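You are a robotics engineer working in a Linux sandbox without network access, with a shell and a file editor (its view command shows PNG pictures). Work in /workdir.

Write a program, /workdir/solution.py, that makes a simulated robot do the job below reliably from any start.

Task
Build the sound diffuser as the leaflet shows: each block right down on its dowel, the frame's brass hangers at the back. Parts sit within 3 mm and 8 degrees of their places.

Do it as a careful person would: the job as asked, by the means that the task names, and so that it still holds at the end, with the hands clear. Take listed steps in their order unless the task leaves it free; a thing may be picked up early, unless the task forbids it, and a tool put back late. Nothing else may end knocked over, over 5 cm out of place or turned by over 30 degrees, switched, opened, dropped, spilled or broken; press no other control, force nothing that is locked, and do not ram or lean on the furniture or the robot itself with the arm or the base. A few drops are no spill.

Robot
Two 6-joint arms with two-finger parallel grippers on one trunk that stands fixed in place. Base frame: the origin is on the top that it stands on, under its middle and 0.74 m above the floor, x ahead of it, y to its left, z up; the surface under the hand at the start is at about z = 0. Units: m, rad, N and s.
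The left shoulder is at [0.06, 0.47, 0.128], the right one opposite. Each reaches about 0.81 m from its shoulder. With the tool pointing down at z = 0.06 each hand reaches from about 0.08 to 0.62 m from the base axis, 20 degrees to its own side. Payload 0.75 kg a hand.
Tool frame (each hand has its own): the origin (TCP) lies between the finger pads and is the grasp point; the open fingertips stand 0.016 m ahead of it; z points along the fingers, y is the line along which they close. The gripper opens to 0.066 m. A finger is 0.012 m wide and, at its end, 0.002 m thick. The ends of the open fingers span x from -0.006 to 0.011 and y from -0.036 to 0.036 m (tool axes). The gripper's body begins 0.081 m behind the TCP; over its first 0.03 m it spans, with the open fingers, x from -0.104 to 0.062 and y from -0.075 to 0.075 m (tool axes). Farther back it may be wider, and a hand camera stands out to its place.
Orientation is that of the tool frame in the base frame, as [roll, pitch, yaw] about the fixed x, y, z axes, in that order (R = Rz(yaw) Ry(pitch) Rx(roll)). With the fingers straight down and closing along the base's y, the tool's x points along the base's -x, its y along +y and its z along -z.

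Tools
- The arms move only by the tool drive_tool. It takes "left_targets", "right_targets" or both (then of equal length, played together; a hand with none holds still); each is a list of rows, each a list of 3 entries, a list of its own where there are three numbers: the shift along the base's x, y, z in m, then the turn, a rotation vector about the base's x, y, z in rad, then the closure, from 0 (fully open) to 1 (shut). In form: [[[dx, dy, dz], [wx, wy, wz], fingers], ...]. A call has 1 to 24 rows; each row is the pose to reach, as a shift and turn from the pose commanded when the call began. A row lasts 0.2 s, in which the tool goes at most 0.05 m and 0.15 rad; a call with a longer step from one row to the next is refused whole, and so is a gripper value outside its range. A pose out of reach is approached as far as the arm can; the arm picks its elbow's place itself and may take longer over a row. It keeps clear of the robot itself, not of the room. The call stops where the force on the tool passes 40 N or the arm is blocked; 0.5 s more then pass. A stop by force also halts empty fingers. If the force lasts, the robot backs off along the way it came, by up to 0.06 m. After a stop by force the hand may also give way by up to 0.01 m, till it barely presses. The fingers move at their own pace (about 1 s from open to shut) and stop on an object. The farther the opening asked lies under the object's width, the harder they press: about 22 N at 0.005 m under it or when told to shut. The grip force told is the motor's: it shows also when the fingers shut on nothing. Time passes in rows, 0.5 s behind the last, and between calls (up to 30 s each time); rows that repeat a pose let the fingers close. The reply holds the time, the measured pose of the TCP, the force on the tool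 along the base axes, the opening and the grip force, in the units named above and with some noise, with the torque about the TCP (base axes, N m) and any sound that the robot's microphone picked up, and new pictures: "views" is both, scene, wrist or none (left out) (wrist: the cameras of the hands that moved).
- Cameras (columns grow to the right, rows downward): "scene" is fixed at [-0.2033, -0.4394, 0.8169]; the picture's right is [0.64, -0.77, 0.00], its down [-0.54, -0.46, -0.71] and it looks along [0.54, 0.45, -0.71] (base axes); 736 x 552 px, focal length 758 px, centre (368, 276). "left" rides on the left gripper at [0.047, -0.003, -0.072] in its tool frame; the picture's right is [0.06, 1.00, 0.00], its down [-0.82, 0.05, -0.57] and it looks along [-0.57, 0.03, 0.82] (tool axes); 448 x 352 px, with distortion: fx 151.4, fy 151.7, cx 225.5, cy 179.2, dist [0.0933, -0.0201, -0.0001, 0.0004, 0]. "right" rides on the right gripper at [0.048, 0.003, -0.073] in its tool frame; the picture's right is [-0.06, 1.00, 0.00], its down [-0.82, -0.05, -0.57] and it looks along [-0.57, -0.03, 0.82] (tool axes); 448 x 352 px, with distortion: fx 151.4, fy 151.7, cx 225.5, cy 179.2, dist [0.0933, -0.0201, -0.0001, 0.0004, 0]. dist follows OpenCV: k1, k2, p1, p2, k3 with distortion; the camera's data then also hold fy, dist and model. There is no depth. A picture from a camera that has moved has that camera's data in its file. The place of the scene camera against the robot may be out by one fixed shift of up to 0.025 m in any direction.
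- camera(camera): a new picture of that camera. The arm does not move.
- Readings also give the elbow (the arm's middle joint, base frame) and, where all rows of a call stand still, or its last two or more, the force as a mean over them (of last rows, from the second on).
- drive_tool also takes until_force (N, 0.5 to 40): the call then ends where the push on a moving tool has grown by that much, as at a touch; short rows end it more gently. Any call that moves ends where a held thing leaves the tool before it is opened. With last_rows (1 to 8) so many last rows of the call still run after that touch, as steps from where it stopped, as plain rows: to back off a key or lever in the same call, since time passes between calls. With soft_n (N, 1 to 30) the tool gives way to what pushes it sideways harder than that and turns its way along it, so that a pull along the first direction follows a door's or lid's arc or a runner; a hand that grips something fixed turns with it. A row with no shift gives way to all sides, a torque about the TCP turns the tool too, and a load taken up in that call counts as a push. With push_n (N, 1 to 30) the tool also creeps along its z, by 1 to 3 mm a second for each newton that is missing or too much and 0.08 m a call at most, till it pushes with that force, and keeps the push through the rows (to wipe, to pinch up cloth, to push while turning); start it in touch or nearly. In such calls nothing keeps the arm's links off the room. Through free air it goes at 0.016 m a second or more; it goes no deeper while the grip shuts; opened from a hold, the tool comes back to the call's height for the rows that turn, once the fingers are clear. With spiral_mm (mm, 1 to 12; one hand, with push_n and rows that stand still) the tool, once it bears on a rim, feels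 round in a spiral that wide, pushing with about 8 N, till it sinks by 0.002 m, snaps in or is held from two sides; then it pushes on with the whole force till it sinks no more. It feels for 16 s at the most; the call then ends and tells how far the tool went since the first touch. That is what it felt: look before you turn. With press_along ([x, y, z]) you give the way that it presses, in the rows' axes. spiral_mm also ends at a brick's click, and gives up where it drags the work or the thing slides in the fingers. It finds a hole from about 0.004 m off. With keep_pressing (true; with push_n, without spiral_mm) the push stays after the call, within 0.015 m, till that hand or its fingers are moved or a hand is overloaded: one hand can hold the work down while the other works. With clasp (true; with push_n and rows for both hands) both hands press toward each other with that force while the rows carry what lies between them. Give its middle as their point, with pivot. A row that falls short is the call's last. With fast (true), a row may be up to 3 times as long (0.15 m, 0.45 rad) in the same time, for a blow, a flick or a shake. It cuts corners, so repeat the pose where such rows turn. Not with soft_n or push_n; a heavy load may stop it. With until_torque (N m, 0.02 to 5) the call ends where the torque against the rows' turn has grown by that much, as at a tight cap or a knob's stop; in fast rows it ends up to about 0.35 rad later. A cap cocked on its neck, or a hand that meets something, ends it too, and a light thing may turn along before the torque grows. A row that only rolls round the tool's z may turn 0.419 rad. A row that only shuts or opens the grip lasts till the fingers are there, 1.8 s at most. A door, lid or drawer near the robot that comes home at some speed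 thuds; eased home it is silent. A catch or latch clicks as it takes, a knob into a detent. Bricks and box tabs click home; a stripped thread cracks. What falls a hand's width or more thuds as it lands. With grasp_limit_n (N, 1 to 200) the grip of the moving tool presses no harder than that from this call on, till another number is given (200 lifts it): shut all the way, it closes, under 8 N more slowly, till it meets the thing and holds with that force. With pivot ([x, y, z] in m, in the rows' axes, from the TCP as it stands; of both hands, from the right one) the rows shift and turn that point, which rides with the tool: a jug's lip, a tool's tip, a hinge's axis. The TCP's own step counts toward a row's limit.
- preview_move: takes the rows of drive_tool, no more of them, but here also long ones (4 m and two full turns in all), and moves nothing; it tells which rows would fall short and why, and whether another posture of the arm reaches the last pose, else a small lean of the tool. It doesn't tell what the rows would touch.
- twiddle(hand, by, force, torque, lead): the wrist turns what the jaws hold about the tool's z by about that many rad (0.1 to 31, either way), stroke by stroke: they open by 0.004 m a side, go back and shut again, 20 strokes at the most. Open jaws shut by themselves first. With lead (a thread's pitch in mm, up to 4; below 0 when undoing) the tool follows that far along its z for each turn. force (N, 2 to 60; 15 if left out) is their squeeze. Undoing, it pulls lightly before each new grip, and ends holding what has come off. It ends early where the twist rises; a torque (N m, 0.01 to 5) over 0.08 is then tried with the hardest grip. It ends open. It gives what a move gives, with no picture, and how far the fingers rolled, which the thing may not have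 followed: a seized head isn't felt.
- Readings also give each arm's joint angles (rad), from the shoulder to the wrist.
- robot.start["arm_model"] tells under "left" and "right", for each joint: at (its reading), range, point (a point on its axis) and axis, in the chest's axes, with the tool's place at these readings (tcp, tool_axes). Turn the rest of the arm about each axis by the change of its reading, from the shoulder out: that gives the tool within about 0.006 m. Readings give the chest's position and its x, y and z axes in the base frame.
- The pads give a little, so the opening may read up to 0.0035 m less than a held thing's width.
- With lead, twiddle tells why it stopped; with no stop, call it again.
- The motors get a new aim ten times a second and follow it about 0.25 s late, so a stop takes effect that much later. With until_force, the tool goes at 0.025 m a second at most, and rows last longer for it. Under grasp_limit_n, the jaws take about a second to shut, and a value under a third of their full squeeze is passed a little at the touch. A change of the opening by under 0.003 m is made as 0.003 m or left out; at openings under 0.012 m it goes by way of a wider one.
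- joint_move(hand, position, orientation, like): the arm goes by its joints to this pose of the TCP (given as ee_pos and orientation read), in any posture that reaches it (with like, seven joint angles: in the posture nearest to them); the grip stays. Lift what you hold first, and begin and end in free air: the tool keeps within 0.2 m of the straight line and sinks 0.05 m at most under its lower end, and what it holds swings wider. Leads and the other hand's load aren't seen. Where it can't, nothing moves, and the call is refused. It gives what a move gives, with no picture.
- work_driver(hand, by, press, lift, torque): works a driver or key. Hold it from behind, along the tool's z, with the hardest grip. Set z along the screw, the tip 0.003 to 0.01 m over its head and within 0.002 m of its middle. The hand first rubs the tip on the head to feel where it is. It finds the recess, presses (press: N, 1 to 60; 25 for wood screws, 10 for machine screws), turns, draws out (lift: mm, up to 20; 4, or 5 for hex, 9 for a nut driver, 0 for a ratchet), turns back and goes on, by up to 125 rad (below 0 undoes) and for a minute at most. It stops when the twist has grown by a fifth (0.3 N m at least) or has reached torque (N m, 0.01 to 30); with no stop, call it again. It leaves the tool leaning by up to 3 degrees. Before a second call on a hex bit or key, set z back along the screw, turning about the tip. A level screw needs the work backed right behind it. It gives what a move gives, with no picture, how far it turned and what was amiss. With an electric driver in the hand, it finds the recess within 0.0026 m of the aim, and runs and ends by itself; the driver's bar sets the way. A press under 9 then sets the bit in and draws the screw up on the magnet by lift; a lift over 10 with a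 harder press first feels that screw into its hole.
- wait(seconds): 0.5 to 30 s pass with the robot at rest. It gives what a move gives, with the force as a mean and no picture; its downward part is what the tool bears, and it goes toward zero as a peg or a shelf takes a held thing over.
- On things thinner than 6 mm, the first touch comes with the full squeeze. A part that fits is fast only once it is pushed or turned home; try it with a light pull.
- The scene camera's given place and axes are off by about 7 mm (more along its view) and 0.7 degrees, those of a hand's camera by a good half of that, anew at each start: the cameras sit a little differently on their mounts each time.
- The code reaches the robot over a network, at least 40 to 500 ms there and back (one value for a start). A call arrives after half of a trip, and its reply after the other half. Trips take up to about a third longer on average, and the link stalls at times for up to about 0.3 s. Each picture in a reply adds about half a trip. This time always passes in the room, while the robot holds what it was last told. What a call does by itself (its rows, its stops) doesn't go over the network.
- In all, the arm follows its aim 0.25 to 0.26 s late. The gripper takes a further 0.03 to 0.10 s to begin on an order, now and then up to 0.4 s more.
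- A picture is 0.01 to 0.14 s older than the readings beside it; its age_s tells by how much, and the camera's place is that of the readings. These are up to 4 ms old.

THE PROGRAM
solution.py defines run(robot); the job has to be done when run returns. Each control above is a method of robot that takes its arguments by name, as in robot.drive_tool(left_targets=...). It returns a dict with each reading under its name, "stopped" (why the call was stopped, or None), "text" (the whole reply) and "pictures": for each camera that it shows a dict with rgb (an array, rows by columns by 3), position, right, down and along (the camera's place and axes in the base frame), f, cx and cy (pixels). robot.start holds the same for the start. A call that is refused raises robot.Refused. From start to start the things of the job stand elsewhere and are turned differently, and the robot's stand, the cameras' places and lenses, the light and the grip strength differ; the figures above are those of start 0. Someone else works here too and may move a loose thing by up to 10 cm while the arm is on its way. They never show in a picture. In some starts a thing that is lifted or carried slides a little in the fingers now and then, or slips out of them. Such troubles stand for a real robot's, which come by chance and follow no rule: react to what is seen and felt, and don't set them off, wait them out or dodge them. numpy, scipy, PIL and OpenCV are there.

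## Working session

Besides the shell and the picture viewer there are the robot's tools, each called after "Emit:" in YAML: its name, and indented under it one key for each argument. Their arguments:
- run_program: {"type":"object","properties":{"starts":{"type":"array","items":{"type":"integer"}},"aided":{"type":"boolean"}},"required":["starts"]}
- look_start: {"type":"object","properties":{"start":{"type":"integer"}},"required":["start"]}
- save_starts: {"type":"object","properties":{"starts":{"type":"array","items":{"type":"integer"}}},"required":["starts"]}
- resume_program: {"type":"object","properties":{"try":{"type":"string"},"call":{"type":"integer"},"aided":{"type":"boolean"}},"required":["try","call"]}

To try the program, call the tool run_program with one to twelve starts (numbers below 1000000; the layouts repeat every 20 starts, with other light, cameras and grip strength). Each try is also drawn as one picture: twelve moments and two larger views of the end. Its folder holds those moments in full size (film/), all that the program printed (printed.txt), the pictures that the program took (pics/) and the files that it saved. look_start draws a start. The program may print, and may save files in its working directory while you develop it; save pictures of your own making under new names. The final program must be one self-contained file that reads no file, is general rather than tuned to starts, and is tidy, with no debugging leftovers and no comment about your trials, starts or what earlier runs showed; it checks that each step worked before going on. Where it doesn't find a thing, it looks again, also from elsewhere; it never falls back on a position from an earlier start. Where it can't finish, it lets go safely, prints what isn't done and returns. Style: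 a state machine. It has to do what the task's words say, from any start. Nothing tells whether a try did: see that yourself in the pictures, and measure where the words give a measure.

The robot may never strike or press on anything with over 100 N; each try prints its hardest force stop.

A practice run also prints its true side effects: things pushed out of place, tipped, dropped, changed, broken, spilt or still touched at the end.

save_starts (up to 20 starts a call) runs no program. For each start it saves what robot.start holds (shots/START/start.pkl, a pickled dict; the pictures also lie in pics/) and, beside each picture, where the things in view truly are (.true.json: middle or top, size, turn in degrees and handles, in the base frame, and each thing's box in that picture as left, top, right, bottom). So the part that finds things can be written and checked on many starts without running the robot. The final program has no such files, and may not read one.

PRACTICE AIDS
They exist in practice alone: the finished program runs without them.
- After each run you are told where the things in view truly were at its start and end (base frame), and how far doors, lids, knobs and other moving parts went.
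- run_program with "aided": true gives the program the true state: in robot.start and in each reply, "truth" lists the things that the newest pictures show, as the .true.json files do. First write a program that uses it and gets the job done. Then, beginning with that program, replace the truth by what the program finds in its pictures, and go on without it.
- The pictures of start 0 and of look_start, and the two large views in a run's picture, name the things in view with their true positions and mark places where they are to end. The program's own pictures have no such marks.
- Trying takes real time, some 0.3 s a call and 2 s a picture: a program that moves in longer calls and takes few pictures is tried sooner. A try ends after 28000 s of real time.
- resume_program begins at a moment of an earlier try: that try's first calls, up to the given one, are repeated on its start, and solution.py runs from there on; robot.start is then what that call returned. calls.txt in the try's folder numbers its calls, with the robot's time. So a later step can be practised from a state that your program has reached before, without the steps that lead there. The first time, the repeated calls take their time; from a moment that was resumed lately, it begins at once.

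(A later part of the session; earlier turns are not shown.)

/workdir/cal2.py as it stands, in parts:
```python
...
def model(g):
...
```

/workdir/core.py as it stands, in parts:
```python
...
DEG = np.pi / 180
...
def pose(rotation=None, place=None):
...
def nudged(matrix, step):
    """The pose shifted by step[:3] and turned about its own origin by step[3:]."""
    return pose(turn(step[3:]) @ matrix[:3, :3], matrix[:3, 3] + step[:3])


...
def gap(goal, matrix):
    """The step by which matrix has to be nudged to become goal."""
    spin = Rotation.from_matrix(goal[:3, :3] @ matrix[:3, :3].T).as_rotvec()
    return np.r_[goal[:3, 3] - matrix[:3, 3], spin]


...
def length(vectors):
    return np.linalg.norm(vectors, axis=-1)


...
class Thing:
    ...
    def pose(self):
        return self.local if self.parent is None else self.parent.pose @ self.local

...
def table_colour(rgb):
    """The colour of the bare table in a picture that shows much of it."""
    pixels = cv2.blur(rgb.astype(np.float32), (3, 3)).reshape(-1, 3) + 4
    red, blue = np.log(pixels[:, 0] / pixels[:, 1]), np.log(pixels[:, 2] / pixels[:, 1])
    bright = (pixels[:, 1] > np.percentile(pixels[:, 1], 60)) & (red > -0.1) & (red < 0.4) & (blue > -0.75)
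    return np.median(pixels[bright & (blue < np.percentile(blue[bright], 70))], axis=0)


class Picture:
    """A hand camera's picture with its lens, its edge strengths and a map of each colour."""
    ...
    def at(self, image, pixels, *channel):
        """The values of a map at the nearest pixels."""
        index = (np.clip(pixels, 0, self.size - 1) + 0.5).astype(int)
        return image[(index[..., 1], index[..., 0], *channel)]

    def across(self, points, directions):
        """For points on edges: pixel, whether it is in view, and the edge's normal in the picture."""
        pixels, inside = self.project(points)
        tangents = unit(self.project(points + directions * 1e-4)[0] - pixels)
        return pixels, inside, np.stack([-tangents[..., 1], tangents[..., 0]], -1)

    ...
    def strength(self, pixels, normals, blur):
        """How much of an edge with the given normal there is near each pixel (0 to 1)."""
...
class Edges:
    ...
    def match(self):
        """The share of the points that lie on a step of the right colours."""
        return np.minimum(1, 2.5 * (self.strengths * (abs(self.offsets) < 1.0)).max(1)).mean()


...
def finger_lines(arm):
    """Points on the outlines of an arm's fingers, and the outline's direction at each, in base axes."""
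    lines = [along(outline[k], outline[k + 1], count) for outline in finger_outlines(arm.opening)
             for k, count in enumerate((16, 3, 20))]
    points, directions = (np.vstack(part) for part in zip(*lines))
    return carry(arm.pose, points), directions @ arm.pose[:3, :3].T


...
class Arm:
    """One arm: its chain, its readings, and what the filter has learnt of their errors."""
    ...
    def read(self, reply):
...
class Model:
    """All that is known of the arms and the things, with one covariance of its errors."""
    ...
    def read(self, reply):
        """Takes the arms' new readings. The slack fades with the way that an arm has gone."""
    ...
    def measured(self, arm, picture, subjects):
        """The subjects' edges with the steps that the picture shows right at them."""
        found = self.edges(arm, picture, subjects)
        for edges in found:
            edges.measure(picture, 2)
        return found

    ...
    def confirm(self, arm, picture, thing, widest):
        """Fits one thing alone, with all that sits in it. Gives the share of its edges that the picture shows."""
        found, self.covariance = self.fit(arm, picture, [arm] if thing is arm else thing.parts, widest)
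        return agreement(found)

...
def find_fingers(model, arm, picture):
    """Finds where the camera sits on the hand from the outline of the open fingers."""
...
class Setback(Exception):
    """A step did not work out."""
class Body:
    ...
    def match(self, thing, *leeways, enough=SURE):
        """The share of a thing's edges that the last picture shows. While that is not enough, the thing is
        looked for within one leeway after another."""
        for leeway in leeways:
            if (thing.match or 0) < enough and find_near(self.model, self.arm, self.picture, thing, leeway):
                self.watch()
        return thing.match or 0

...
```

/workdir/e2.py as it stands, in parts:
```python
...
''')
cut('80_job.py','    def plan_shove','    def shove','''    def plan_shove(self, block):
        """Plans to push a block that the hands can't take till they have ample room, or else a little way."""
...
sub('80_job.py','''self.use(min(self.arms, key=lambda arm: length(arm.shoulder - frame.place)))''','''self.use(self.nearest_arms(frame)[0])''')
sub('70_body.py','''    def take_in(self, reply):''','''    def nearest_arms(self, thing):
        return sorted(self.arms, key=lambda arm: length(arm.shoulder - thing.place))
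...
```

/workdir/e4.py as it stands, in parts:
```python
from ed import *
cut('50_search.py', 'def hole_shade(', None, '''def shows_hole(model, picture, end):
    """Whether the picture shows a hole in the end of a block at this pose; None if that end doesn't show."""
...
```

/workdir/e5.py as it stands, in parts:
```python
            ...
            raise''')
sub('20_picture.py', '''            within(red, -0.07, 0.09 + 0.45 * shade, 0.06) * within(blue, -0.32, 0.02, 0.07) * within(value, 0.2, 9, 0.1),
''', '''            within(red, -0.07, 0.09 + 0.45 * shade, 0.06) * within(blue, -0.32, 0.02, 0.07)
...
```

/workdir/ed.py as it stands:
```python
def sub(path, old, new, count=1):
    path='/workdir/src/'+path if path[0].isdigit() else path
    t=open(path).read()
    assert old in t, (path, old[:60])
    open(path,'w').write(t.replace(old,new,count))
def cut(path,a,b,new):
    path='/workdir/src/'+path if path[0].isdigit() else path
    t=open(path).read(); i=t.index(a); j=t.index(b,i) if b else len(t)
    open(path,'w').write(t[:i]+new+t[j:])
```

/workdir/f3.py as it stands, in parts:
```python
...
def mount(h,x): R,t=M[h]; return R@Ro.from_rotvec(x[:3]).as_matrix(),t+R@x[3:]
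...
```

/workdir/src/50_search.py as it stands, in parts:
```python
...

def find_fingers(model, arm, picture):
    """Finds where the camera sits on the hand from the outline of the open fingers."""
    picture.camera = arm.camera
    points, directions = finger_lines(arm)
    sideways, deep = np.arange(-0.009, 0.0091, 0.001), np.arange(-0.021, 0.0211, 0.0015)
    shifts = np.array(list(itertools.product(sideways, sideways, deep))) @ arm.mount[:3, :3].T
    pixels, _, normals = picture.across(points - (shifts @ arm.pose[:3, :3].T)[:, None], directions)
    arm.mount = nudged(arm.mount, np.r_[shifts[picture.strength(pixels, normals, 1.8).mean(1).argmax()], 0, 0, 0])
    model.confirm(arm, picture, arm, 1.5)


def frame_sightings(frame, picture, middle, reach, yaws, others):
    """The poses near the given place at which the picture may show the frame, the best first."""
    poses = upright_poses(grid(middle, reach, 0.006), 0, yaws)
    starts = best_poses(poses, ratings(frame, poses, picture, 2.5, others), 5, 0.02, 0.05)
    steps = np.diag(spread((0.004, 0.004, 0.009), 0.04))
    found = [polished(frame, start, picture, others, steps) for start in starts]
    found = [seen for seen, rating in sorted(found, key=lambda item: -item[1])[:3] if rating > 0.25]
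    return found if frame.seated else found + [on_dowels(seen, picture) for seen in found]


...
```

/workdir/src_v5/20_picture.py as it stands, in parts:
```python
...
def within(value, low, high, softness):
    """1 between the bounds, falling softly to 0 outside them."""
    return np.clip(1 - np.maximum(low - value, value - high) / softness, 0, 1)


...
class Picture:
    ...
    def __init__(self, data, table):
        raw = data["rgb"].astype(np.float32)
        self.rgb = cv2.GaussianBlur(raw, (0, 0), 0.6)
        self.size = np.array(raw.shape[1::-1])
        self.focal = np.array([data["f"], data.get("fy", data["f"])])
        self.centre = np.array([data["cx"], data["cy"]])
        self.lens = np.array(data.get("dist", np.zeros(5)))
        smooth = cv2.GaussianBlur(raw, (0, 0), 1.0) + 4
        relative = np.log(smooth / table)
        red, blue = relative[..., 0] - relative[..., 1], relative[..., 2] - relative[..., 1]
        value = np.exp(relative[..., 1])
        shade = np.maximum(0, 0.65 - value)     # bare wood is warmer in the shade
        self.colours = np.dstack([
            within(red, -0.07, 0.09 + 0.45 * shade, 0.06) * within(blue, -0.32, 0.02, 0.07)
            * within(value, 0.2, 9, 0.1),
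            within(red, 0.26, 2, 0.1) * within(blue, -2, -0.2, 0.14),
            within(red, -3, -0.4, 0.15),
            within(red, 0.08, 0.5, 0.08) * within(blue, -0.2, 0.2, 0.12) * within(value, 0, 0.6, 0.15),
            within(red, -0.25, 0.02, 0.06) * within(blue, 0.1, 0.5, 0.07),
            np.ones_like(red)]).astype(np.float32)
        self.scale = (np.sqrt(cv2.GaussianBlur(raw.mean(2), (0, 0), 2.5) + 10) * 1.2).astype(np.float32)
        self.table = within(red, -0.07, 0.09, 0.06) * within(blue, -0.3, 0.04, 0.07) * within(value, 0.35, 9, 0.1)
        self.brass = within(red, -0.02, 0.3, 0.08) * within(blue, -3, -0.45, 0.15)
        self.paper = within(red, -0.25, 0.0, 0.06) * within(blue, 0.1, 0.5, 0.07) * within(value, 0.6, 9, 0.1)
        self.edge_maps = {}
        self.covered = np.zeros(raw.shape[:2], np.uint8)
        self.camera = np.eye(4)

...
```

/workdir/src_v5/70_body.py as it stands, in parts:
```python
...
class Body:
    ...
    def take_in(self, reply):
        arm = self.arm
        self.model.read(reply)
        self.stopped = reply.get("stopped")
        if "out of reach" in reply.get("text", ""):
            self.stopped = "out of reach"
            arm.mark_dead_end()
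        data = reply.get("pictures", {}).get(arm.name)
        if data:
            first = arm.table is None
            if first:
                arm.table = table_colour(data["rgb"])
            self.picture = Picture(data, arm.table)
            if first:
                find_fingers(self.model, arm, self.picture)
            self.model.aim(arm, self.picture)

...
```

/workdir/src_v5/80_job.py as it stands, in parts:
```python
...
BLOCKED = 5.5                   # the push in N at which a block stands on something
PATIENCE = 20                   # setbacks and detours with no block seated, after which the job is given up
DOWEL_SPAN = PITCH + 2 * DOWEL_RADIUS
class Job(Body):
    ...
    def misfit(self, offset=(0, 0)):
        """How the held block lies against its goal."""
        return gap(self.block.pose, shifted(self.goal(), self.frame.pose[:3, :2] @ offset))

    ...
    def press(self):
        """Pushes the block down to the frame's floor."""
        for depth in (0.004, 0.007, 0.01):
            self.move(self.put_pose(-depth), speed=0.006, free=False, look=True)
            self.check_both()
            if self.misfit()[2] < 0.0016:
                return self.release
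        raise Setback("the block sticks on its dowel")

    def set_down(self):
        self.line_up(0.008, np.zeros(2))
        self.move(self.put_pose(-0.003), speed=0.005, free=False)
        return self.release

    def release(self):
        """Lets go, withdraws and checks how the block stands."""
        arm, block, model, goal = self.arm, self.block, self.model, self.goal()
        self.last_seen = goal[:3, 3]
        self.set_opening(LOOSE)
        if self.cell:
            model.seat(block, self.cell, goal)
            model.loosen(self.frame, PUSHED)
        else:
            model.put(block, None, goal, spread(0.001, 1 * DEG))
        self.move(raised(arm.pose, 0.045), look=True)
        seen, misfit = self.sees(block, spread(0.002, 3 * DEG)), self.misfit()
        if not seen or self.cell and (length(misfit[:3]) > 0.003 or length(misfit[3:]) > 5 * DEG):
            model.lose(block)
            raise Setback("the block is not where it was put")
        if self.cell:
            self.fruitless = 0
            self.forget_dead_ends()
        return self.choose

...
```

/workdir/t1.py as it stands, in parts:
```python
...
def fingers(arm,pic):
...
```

View /workdir/m.png

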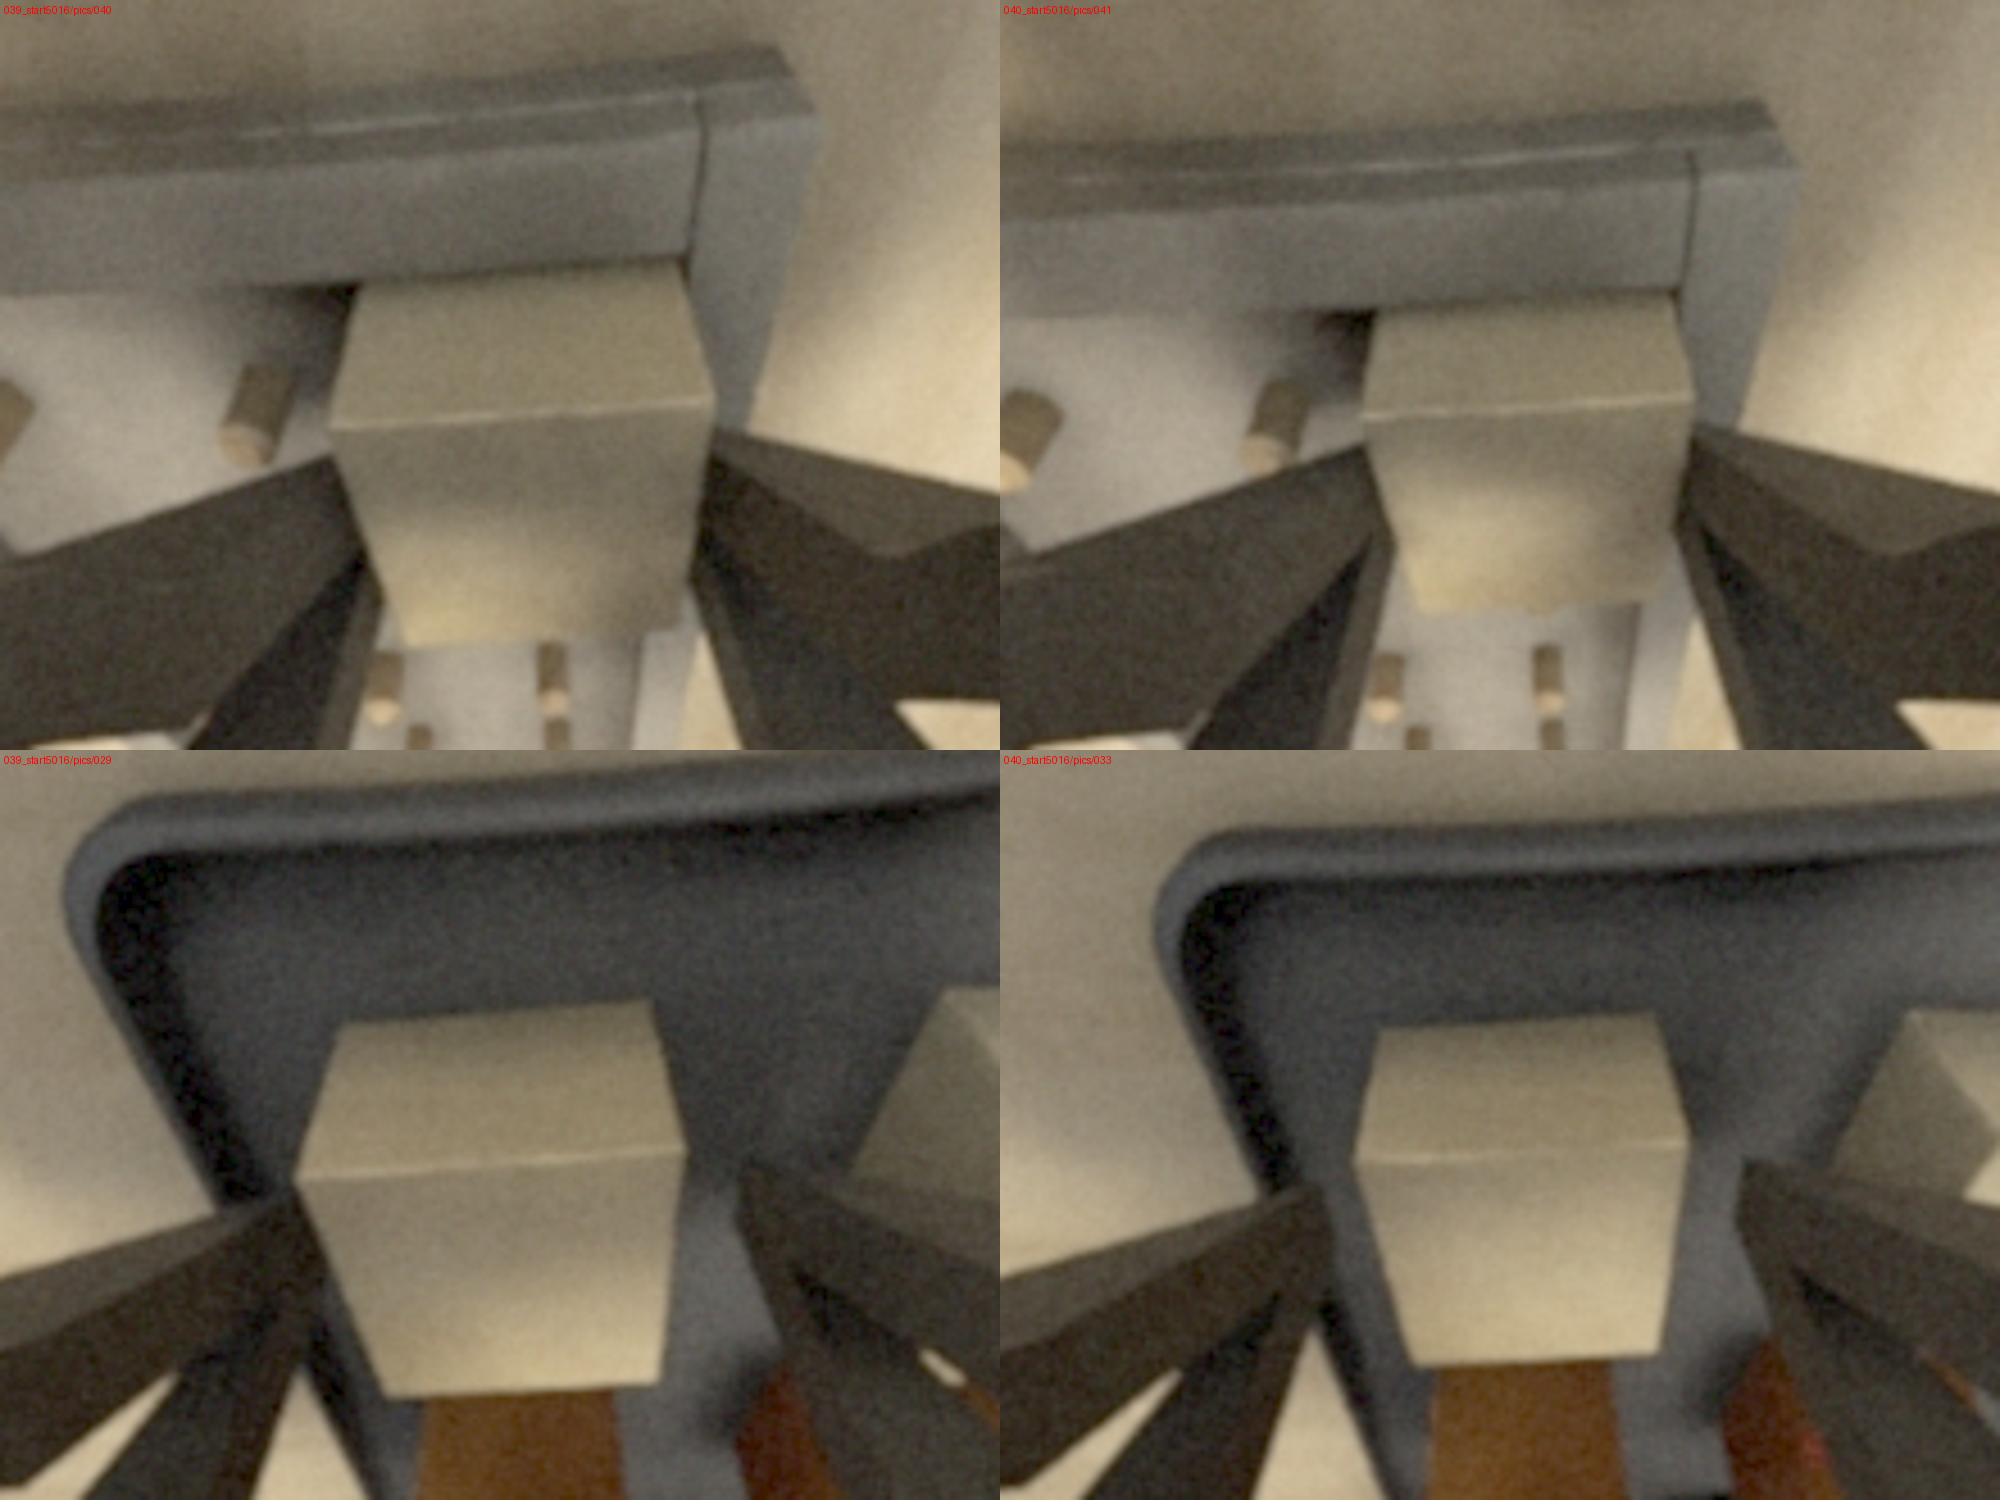

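```bash
cd /workdir && cat > g1.py <<'E'
import pickle,json,sys,glob
from core import *
from PIL import Image
np.set_printoptions(suppress=True,precision=1,linewidth=200)
start=pickle.load(open('runs/040_start5016/calls.pkl','rb'))[0]
def load(f):
    d=json.load(open(f[:-4]+'.json')); d['rgb']=np.array(Image.open(f).convert('RGB')); return d
for f in sorted(glob.glob('runs/039_start5016/pics/*_right.png'))[:8]+sorted(glob.glob('runs/040_start5016/pics/*_right.png'))[:8]:
    arms=[Arm(n,start) for n in ('left','right')]; m=Model(arms); arm=arms[1]; m0=arm.mount.copy()
    d=load(f); pic=Picture(d,table_colour(d['rgb']))
    pic.camera=arm.camera
    points, directions = finger_lines(arm)
    sideways, deep = np.arange(-0.009, 0.0091, 0.001), np.arange(-0.021, 0.0211, 0.0015)
    loc=np.array(list(itertools.product(sideways, sideways, deep)))
    shifts = loc @ arm.mount[:3, :3].T
    pixels, _, normals = pic.across(points - (shifts @ arm.pose[:3, :3].T)[:, None], directions)
    sc=pic.strength(pixels, normals, 1.8).mean(1)
    find_fingers(m,arm,pic)
    g=gap(arm.mount,m0)
    e=m.measured(arm,pic,[arm])[0]
    print(f[5:], 'coarse',loc[sc.argmax()]*1e3,'%.2f'%sc.max(),'fit',g[:3]@m0[:3,:3]*1e3,g[3:]/DEG,'match %.2f'%e.match(), 'sd',np.sqrt(np.diag(m0[:3,:3].T@m.covariance[np.ix_(arm.slots[2][:3],arm.slots[2][:3])]@m0[:3,:3]))*1e3)
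    print('     by depth',(sc.reshape(19*19,-1).max(0)*100).astype(int))
E
python3 g1.py
```

```text
039_start5016/pics/000_right.png coarse [-1.   4.  -1.5] 0.92 fit [-0.4  4.  -1.8] [ 0.2 -0.  -0.1] match 0.96 sd [0.3 0.3 0.2]
     by depth [65 69 69 69 69 69 70 71 76 83 85 90 91 92 91 90 85 79 76 77 80 80 77 71 68 67 68 68 68]
039_start5016/pics/015_right.png coarse [ 2.  -0.  10.5] 0.92 fit [3.9 0.5 9.2] [ 0.4 -0.   1. ] match 0.85 sd [0.3 0.2 0.2]
     by depth [66 66 71 72 74 74 75 74 72 76 83 89 89 91 91 89 85 82 86 91 90 91 85 80 68 72 73 74 68]
039_start5016/pics/017_right.png coarse [-0.   3.   1.5] 0.99 fit [-0.4  4.  -1.7] [ 0.1 -0.1 -0. ] match 0.96 sd [0.3 0.3 0.2]
     by depth [65 69 70 71 72 74 74 75 75 88 91 96 98 98 98 98 95 92 90 93 91 92 84 77 77 79 81 77 76]
039_start5016/pics/018_right.png coarse [-1.  3.  0.] 0.96 fit [-0.5  3.8 -1.6] [ 0.1 -0.1 -0. ] match 0.98 sd [0.3 0.3 0.2]
     by depth [63 68 71 71 71 73 73 73 76 77 84 89 91 94 96 95 93 93 88 91 91 92 87 81 73 66 69 68 68]
039_start5016/pics/020_right.png coarse [-1.   2.   1.5] 0.96 fit [-0.3  3.8 -1.6] [ 0.2 -0.2  0. ] match 0.97 sd [0.3 0.3 0.2]
     by depth [71 73 72 74 76 77 81 83 81 84 86 91 95 95 94 96 93 89 82 88 89 87 86 81 73 66 69 65 64]
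039_start5016/pics/021_right.png coarse [-1.  4. -3.] 0.95 fit [-0.6  4.2 -1.8] [ 0.1  0.  -0.1] match 0.86 sd [0.3 0.3 0.2]
     by depth [76 76 75 74 74 72 71 75 79 85 88 93 95 93 93 94 90 87 84 88 89 88 85 79 71 66 67 65 64]
039_start5016/pics/023_right.png coarse [-1.  3.  0.] 0.97 fit [-0.8  3.7 -1.5] [ 0.  -0.2 -0.2] match 0.97 sd [0.3 0.3 0.2]
     by depth [66 68 69 68 66 66 70 72 80 85 89 91 95 95 97 96 94 91 87 91 92 92 90 84 76 71 71 69 69]
039_start5016/pics/024_right.png coarse [-1.  3.  0.] 0.95 fit [-0.1  3.9 -1.7] [ 0.2 -0.2  0.1] match 0.95 sd [0.3 0.3 0.2]
     by depth [75 75 74 75 74 77 78 78 80 82 88 91 93 93 94 92 91 85 81 87 86 88 81 75 67 68 70 67 66]
040_start5016/pics/000_right.png coarse [-1.   4.  -1.5] 0.92 fit [-0.4  4.  -1.8] [ 0.2 -0.  -0.1] match 0.96 sd [0.3 0.3 0.2]
     by depth [65 69 69 69 69 69 70 71 76 83 85 90 91 92 91 90 85 79 76 77 80 80 77 71 68 67 68 68 68]
040_start5016/pics/017_right.png coarse [-1.   4.  -1.5] 0.93 fit [-0.6  4.4 -2. ] [ 0.2  0.1 -0.2] match 0.84 sd [0.3 0.3 0.2]
     by depth [67 70 74 74 76 76 76 75 75 77 84 90 91 93 92 92 86 83 88 92 90 92 87 82 71 72 76 74 71]
040_start5016/pics/019_right.png coarse [-0.   3.   1.5] 0.98 fit [-0.3  4.  -1.7] [ 0.2 -0.1  0. ] match 0.99 sd [0.3 0.3 0.2]
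     by depth [67 69 70 71 72 74 74 73 74 85 92 93 95 97 96 97 94 90 89 93 90 91 82 77 74 76 78 74 73]
040_start5016/pics/020_right.png coarse [-1.   2.   1.5] 0.97 fit [-0.4  3.8 -1.6] [ 0.2 -0.1 -0. ] match 0.96 sd [0.3 0.3 0.2]
     by depth [65 67 71 73 73 74 75 75 77 79 85 89 94 95 96 97 93 90 88 92 92 93 89 83 76 68 71 69 70]
040_start5016/pics/022_right.png coarse [-1.  3.  0.] 0.95 fit [-0.4  3.9 -1.6] [ 0.1 -0.2 -0. ] match 0.97 sd [0.3 0.3 0.2]
     by depth [70 71 75 77 77 78 79 82 82 81 84 88 91 94 95 94 94 91 83 90 91 90 88 82 76 69 69 66 65]
040_start5016/pics/023_right.png coarse [-1.   2.   1.5] 0.96 fit [-0.7  4.  -1.7] [ 0.1 -0.1 -0.1] match 0.90 sd [0.3 0.3 0.2]
     by depth [75 75 72 72 71 69 71 74 76 83 89 90 95 95 95 96 95 91 84 90 91 91 89 83 75 68 71 67 68]
040_start5016/pics/025_right.png coarse [-1.  3.  0.] 1.00 fit [-0.4  4.  -1.6] [ 0.1 -0.  -0. ] match 1.00 sd [0.3 0.3 0.2]
     by depth [ 67  66  67  68  70  72  72  75  86  93  96  98  99  99 100  98  97  94  87  90  92  93  89  83  74  72  74  69  66]
040_start5016/pics/026_right.png coarse [-1.   4.  -1.5] 0.97 fit [-0.7  3.8 -1.7] [ 0.1 -0.2 -0.2] match 0.97 sd [0.3 0.3 0.2]
     by depth [68 66 65 69 69 68 70 70 82 86 90 93 95 96 96 96 94 92 88 91 93 93 90 84 76 70 73 69 67]
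```

```bash
cd /workdir && nproc && ls -d runs/*/ | wc -l && ls runs/*/calls.pkl | wc -l && grep -c "sticks" runs/*/log.txt | grep -v ":0" ; du -sh runs; ls shots | wc -l; python3 - <<'E'
import pickle,glob
n=0
seen=set()
for f in sorted(glob.glob('/workdir/runs/*/calls.pkl')):
    s=f.split('/')[-2]
    seen.add(s.split('start')[1])
print(len(seen))
E
```

```text
2
117
86
18G	runs
20
70
```

```bash
cd /workdir && cat > g2.py <<'E'
import pickle,glob
from core import *
out=[];seen=set()
for f in sorted(glob.glob('runs/*/calls.pkl'),reverse=True):
    s=f.split('/')[-2]; n=s.split('start')[1]
    if n in seen: continue
    try: calls=pickle.load(open(f,'rb'))
    except Exception as e: continue
    start=calls[0]
    if not isinstance(start,dict) or 'arm_model' not in start or start['time_s']>0 or len(calls)<15: continue
    seen.add(n)
    for name in ('left','right'):
        pics=[(start['pictures'][name],start[name+'_opening'])]
        for c in calls[1:30]:
            r=c[2]
            if name in r.get('pictures',{}):
                if r[name+'_opening']<.065: break
                pics.append((r['pictures'][name],r[name+'_opening']))
        st={k:v for k,v in start.items() if k not in('truth',)}
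        st['pictures']={k:{a:b for a,b in v.items() if a!='rgb'} for k,v in start['pictures'].items()}
        if len(pics)>3: out.append((s,name,st,pics[:10]))
print(len(out),sum(len(o[3]) for o in out))
pickle.dump(out,open('fingers.pkl','wb'))
E
python3 g2.py
cat > g3.py <<'E'
import pickle,sys
from core import *
from multiprocessing import Pool
cv2.setNumThreads(1)
D=pickle.load(open('fingers.pkl','rb'))
def one(k):
    s,name,start,pics=D[k]; res=[]
    for d,op in pics:
        arms=[Arm(n,start) for n in ('left','right')]; m=Model(arms); arm=arms[name=='right']; m0=arm.mount.copy(); arm.opening=op
        pic=Picture(d,table_colour(pics[1][0]['rgb']))
        find_fingers(m,arm,pic)
        g=gap(arm.mount,m0)
        res.append(np.r_[g[:3]@m0[:3,:3]*1e3,g[3:]/DEG,m.measured(arm,pic,[arm])[0].match()])
    return np.array(res)
if __name__=='__main__':
    R=Pool(2).map(one,range(len(D)))
    pickle.dump(R,open(sys.argv[1],'wb'))
    np.set_printoptions(suppress=True,precision=2,linewidth=200)
    bad=0
    for (s,name,_,_),r in zip(D,R):
        med=np.median(r[:,:3],0); e=length(r[:,:3]-med)
        for i in np.flatnonzero(e>2): print(s,name,i,r[i],'median',med); bad+=1
    print(bad,'of',sum(map(len,R)))
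    print('range of medians',np.min([np.median(r[:,:3],0) for r in R],0),np.max([np.median(r[:,:3],0) for r in R],0))
E
OMP_NUM_THREADS=1 timeout 560 python3 g3.py r_old.pkl
```

```text
138 1274
035_start2018 left 6 [-6.1  -4.59 15.89 -0.64 -0.39 -1.59  0.89] median [-0.97 -1.05  4.54]
034_start6 left 4 [10.03 -0.13 17.04  0.28 -0.46  0.98  0.89] median [5.37 3.67 5.17]
034_start5 right 5 [ 6.49 -4.99 12.27  0.97 -0.18  1.66  0.94] median [ 1.22 -1.6   0.92]
027_start29 left 4 [-5.37 -3.41 14.52 -0.87  0.2  -0.93  0.9 ] median [-0.35  0.2   3.3 ]
4 of 1274
range of medians [ -7.53  -7.33 -11.06] [ 5.93  6.52 15.37]
```

```bash
cd /workdir && cat > g4.py <<'E'
import pickle,sys,json
from core import *
from PIL import Image
from multiprocessing import Pool
cv2.setNumThreads(1)
D=pickle.load(open('fingers.pkl','rb')); R=pickle.load(open('r_old.pkl','rb'))
sideways, deep = np.arange(-0.009, 0.0091, 0.001), np.arange(-0.021, 0.0211, 0.0015)
loc=np.array(list(itertools.product(sideways, sideways, deep)))
def scores(start,name,d,op,table):
    arm=Arm(name,start); arm.opening=op
    pic=Picture(d,table); pic.camera=arm.camera
    points, directions = finger_lines(arm)
    shifts = loc @ arm.mount[:3, :3].T
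    pixels, _, normals = pic.across(points - (shifts @ arm.pose[:3, :3].T)[:, None], directions)
    e=pic.strength(pixels, normals, 1.8)
    v=np.minimum(pic.rgb[...,1]/table[1],1)
    sign=np.repeat([1,-1],len(points)//2)
    c=(pic.at(v,pixels+2.5*normals)-pic.at(v,pixels-2.5*normals))*sign
    return e.mean(1),c.mean(1)
def one(k):
    s,name,start,pics=D[k]; res=[]; med=np.median(R[k][:,:3],0); table=table_colour(pics[1][0]['rgb'])
    if s.endswith('5016') and name=='right':
        f='runs/039_start5016/pics/015_right'; d=json.load(open(f+'.json')); d['rgb']=np.array(Image.open(f+'.png').convert('RGB')); pics=pics+[(d,.0659)]
    far=length(loc*1e3-med)>6
    for i,(d,op) in enumerate(pics):
        e,c=scores(start,name,d,op,table)
        if i==0: e0,c0=e,c; sg=np.sign(c[(length(loc*1e3-med)).argmin()])
        row=[k,i,sg]
        for sc in (e,e+e0,c*SG,e+c*SG,e+2*c*SG,e+c*SG+e0+c0*SG):
            row+=[sc[~far].max()-sc[far].max(), length(loc[sc.argmax()]*1e3-med)]
        res.append(row)
    return np.array(res)
SG=int(sys.argv[1])
if __name__=='__main__':
    A=np.vstack(Pool(2).map(one,range(len(D))))
    np.set_printoptions(suppress=True,precision=3,linewidth=200)
    print('sign',np.unique(A[:,2],return_counts=True))
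    for j,n in enumerate(('e','e+e0','c','e+c','e+2c','both')):
        print(n,'margin',np.percentile(A[:,3+2*j],[0,.2,1,5,50]),'err',np.percentile(A[:,4+2*j],[50,95,99,99.8,100]))
    np.save('g4.npy',A)
E
OMP_NUM_THREADS=1 timeout 570 python3 g4.py 1
```

```text
sign (array([-1.]), array([1275]))
e margin [-0.015 -0.005  0.01   0.027  0.077] err [ 1.811  3.777  4.855 11.941 13.025]
e+e0 margin [0.034 0.038 0.059 0.086 0.187] err [1.712 3.539 4.09  5.262 5.375]
c margin [-0.161 -0.148 -0.132 -0.11  -0.061] err [20.314 28.182 30.902 32.491 33.094]
e+c margin [-0.211 -0.171 -0.137 -0.101 -0.029] err [10.616 22.268 26.834 29.971 32.816]
e+2c margin [-0.382 -0.299 -0.265 -0.207 -0.08 ] err [16.045 26.324 29.178 31.413 32.816]
both margin [-0.345 -0.317 -0.219 -0.158 -0.043] err [ 9.577 20.923 23.207 24.958 31.197]
```

```bash
cd /workdir && OMP_NUM_THREADS=1 timeout 570 python3 g4.py -1
```

```text
sign (array([-1.]), array([1275]))
e margin [-0.015 -0.005  0.01   0.027  0.077] err [ 1.811  3.777  4.855 11.941 13.025]
e+e0 margin [0.034 0.038 0.059 0.086 0.187] err [1.712 3.539 4.09  5.262 5.375]
c margin [-0.061 -0.043 -0.006  0.035  0.115] err [ 1.18   2.593 10.75  21.772 26.677]
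e+c margin [0.016 0.035 0.064 0.124 0.231] err [1.23  2.755 3.338 3.698 4.143]
e+2c margin [0.012 0.054 0.112 0.187 0.37 ] err [1.18  2.586 3.217 3.581 3.892]
both margin [0.108 0.127 0.203 0.305 0.516] err [1.1   2.328 2.952 3.478 3.521]
```

```bash
cd /workdir && cp -r src src_v6 && python3 - <<'E'
from ed import *
cut('50_search.py','def find_fingers(','def frame_sightings(','''def find_fingers(model, arm, pictures):
    """Finds where the camera sits on the hand from the outline of the open fingers. They have inner edges too,
    so the outline is told by the light beside it, and in more than one picture. The first is the present one."""
    points, directions = finger_lines(arm)
    outwards = np.repeat([-2.5, 2.5], len(points) // 2)[:, None]
    sideways, deep = np.arange(-0.009, 0.0091, 0.001), np.arange(-0.021, 0.0211, 0.0015)
    shifts = np.array(list(itertools.product(sideways, sideways, deep))) @ arm.mount[:3, :3].T
    rated = np.zeros(len(shifts))
    for picture in pictures:
        picture.camera = arm.camera
        pixels, _, normals = picture.across(points - (shifts @ arm.pose[:3, :3].T)[:, None], directions)
        outside, inside = (picture.at(picture.light, pixels + sign * outwards * normals) for sign in (1, -1))
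        rated += (picture.strength(pixels, normals, 1.8) + outside - inside).mean(1)
    arm.mount = nudged(arm.mount, np.r_[shifts[rated.argmax()], 0, 0, 0])
    model.confirm(arm, pictures[0], arm, 1.5)


''')
sub('20_picture.py','''        self.table = within(red''','''        self.light = np.minimum(value, 1)
        self.table = within(red''')
sub('70_body.py','''                find_fingers(self.model, arm, self.picture)
''','''                earlier = Picture(self.robot.start["pictures"][arm.name], arm.table)
                find_fingers(self.model, arm, [self.picture, earlier])
''')
E
python3 build.py && sed -i 's/find_fingers(m,arm,pic)/find_fingers(m,arm,[pic,Picture(pics[0][0],table_colour(pics[1][0]["rgb"]))])/' g3.py && OMP_NUM_THREADS=1 timeout 560 python3 g3.py r_new.pkl; grep -h -B3 "HOME" runs/03[357]_*/log.txt | grep " C$" | sed 's/.*F \[\(.*\)\] op.*/\1/' | awk '{print $3}' | sort -n | awk '{a[NR]=$1} END{print NR,a[1],a[int(NR*.5)],a[int(NR*.95)],a[NR]}'
```

```text
0 of 1274
range of medians [ -7.53  -7.33 -11.07] [ 5.93  6.53 15.37]
0    
```

View /workdir/runs/039_start5014/film.png

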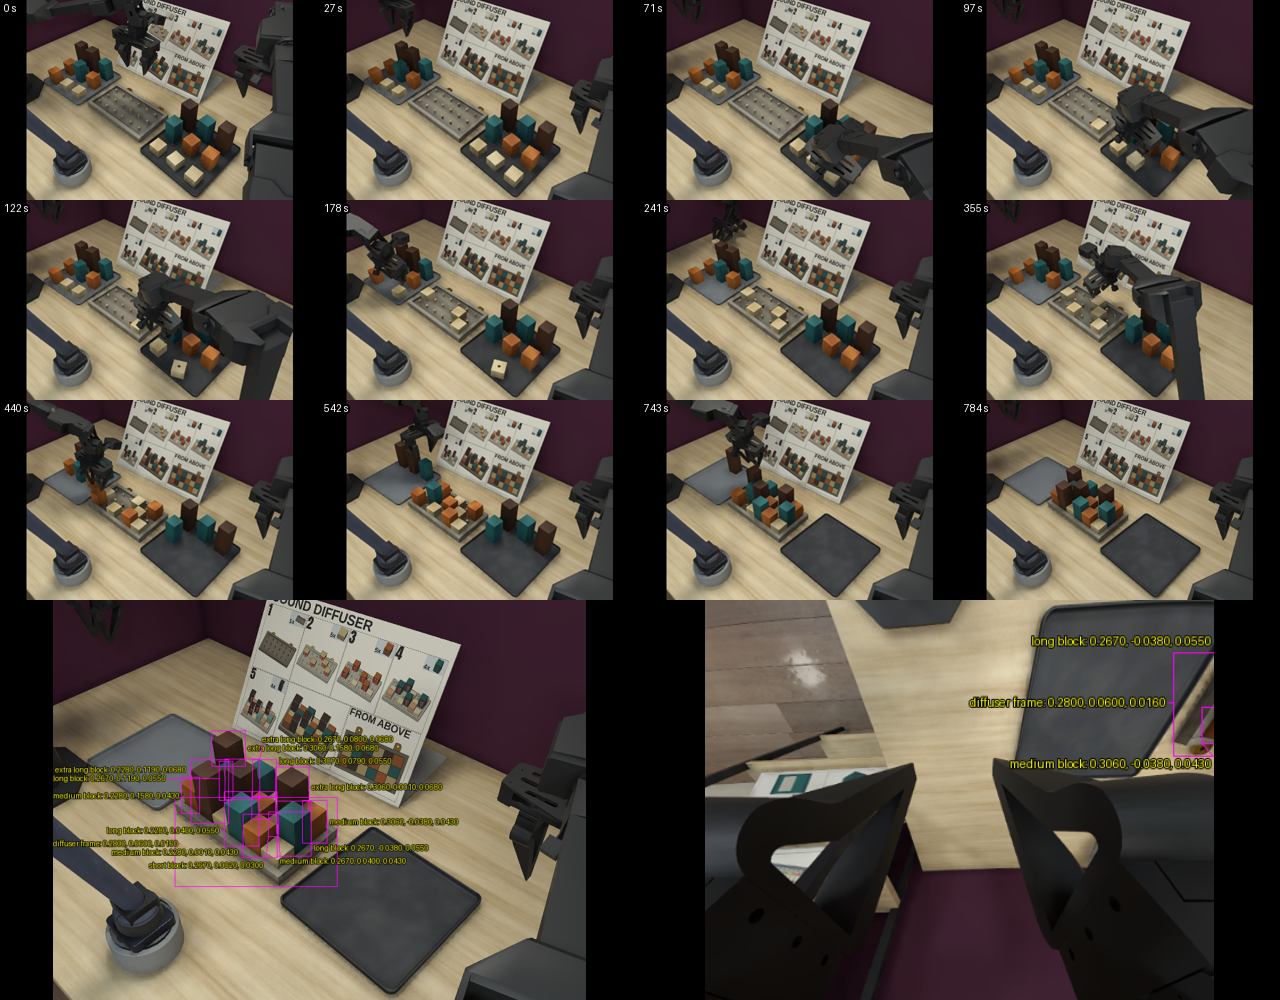

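```bash
cd /workdir && python3 - <<'E'
from PIL import Image,ImageDraw
import glob,json
fs=[f for f in sorted(glob.glob('runs/039_start5014/pics/*.png'))]
prev=None
sel=[f for f in fs if 92<=int(f.split('/')[-1][:3])<=175]
print(len(sel))
sel=sel[:48]
im=Image.new('RGB',(250*8,196*6))
for k,f in enumerate(sel):
    p=Image.open(f).convert('RGB').resize((250,196),Image.LANCZOS)
    d=json.load(open(f[:-4]+'.json'))
    ImageDraw.Draw(p).text((4,180),f.split('/')[-1][:5]+' '+str([int(v*1000) for v in d['position']]),fill=(0,255,0)); im.paste(p,(k%8*250,k//8*196))
im.save('m.png')
E
grep -B4 "HOME" runs/037_start31*/log.txt -h | head -12
```

```text
45
   31 t95 r at [246 -39  49] err [-0.5 0.8 4.7|0.1 0.1 0.2] F [-2.2 -3.7 13.8] op 37.5 C
   31 WATCH cam [0.1 -0.3 0.0|-0.0 -0.0 -0.1] fr [0.  0.2] 90 F89 m98 l100 s100 x71 m100 s93 l91 *s90 x37 held [0.4 -0.0 -0.2|-0.1 1.0 0.1]
      misfit [-0.4 -0.0 0.8|-0.9 0.2 0.1] aim []
   truth [0.261, -0.15, 0.019] yaw -91.0 tilt 0 est-true [-12.3 108.6  11.6] frame [0.303, 0.055, 0.016] -92.0
   HOME r 0 (2, 5) tool-axes [-0.2  0.4 -0.7] [-0.4 -0.0 0.8|-0.9 0.2 0.1]
--
   44 t125 r at [286  -1  44] err [0.2 0.5 4.3|0.2 0.0 0.1] F [-1.  -1.5  7.9] op 37.5 C
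   44 WATCH cam [-0.0 -0.2 0.4|-0.0 -0.0 -0.1] fr [-0.  0.] 86 F87 m97 l100 s100 x78 m100 s99 *s89 S80 held [-0.4 0.0 0.2|-0.0 -1.8 -0.1]
      misfit [0.2 0.7 0.5|1.9 -0.0 0.1] aim []
   truth [0.289, -0.004, 0.03] yaw -2.0 tilt 1 est-true [0.  0.8 0.3] frame [0.303, 0.055, 0.016] -92.0
   HOME r 0 (1, 4) tool-axes [-0.8 -0.2 -0.4] [0.2 0.7 0.5|1.9 -0.0 0.1]
--
```

View /workdir/m.png

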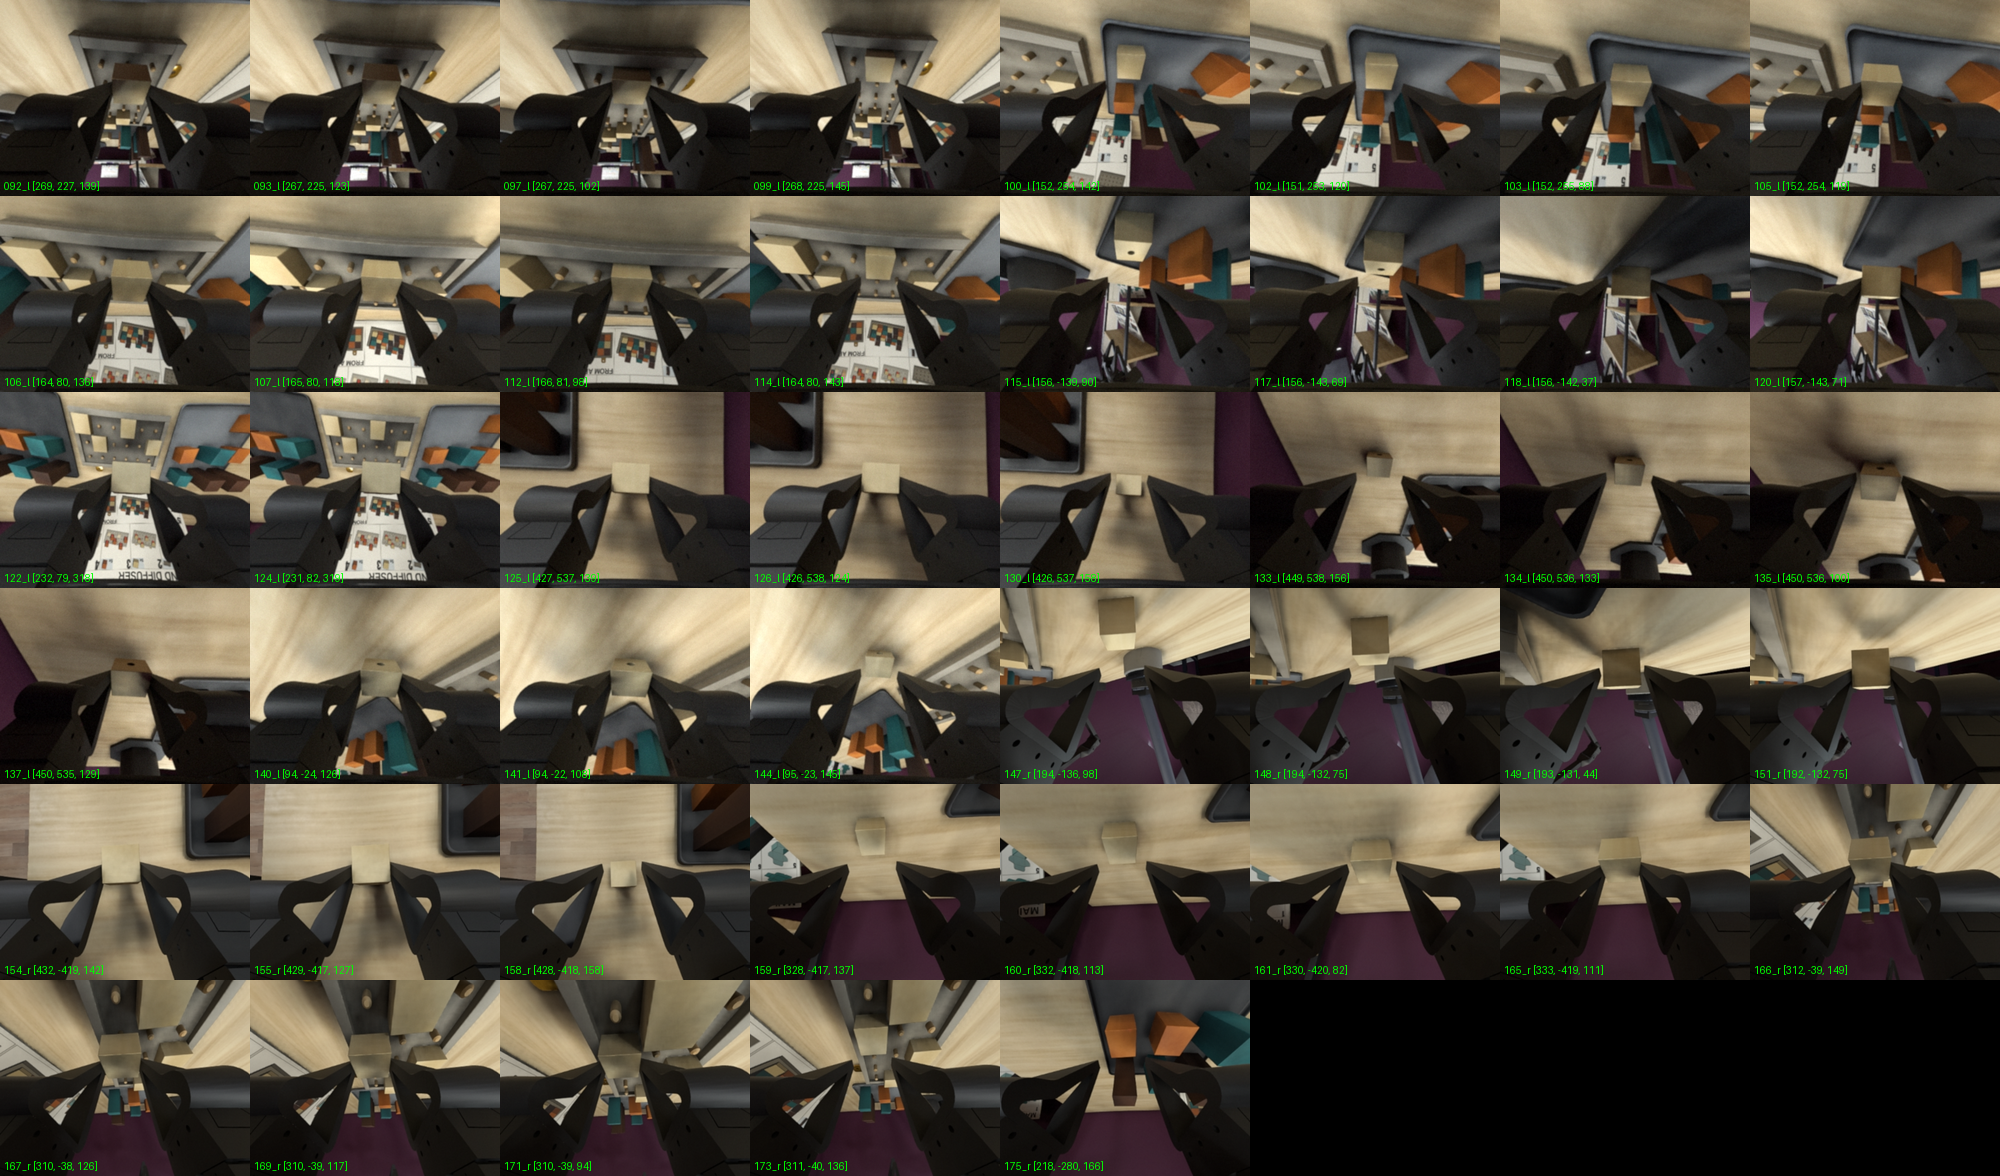

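```bash
cd /workdir && python3 - <<'E'
import glob,re,numpy as np
F=[];N=[];Z=[];S=[]
for f in glob.glob('runs/03[357]_*/log.txt'):
    t=open(f).read()
    for part in t.split('== ')[1:]:
        if part.startswith('press'):
            fs=[float(m.split()[2]) for m in re.findall(r'F \[([^\]]*)\] op',part)]
            z=[float(m.split()[2]) for m in re.findall(r'misfit \[([^|]*)\|',part)]
            N.append(len(fs)); F+=fs[-1:]; Z+=z[-1:]
            if len(fs)>1: print(f[5:20],fs,z)
    S+=[float(m.split()[2]) for m in re.findall(r'SEATED \(.*\) \[([^|]*)\|',t)]
print(np.bincount(N),np.percentile(F,[0,5,50,95,100]),np.percentile(Z,[0,5,50,95,100]),np.percentile(S,[0,5,50,95,100]))
E
```

```text
[  0 450] [ 4.7  7.1 11.6 15.9 23.3] [-0.5 -0.2  0.2  0.7  1.1] [-0.7 -0.3  0.2  0.7  1.1]
```

```bash
cd /workdir && python3 - <<'E'
from ed import *
sub('80_job.py','''        """Pushes the block down to the frame's floor."""
''','''        """Pushes the block down to the frame's floor. If that fails once more, a finger may be holding it up,
        so it is left to slide down by itself."""
''')
sub('80_job.py','''                return self.release
        raise Setback("the block sticks on its dowel")
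''','''                return self.release
            if self.arm.force[2] > FIRM:
                break
        if self.fumbles:
            return self.release
        raise Setback("the block sticks on its dowel")
''')
sub('80_job.py','''PATIENCE = 20 ''','''FIRM = 20.0                     # and that at which it is pushed no harder
PATIENCE = 20 ''')
sub('80_job.py','''        if not seen or self.cell and (length(misfit[:3]) > 0.003 or length(misfit[3:]) > 5 * DEG):
''','''        home = length(misfit[:3]) < 0.003 and misfit[2] < 0.002 and length(misfit[3:]) < 5 * DEG
        if not seen or self.cell and not home:
''')
E
cat > cfg_false.py <<'E'
LIMIT = 5
_ff = find_fingers
def find_fingers(model, arm, pictures):
    _ff(model, arm, pictures)
    if arm.name == 'right':
        arm.mount = nudged(arm.mount, np.r_[arm.mount[:3, :3] @ (0.0043, -0.0035, 0.011), 0.2 * DEG, 0, 1.1 * DEG])
E
python3 build.py dev.py cfg_false.py
```

```text
(no output)
```

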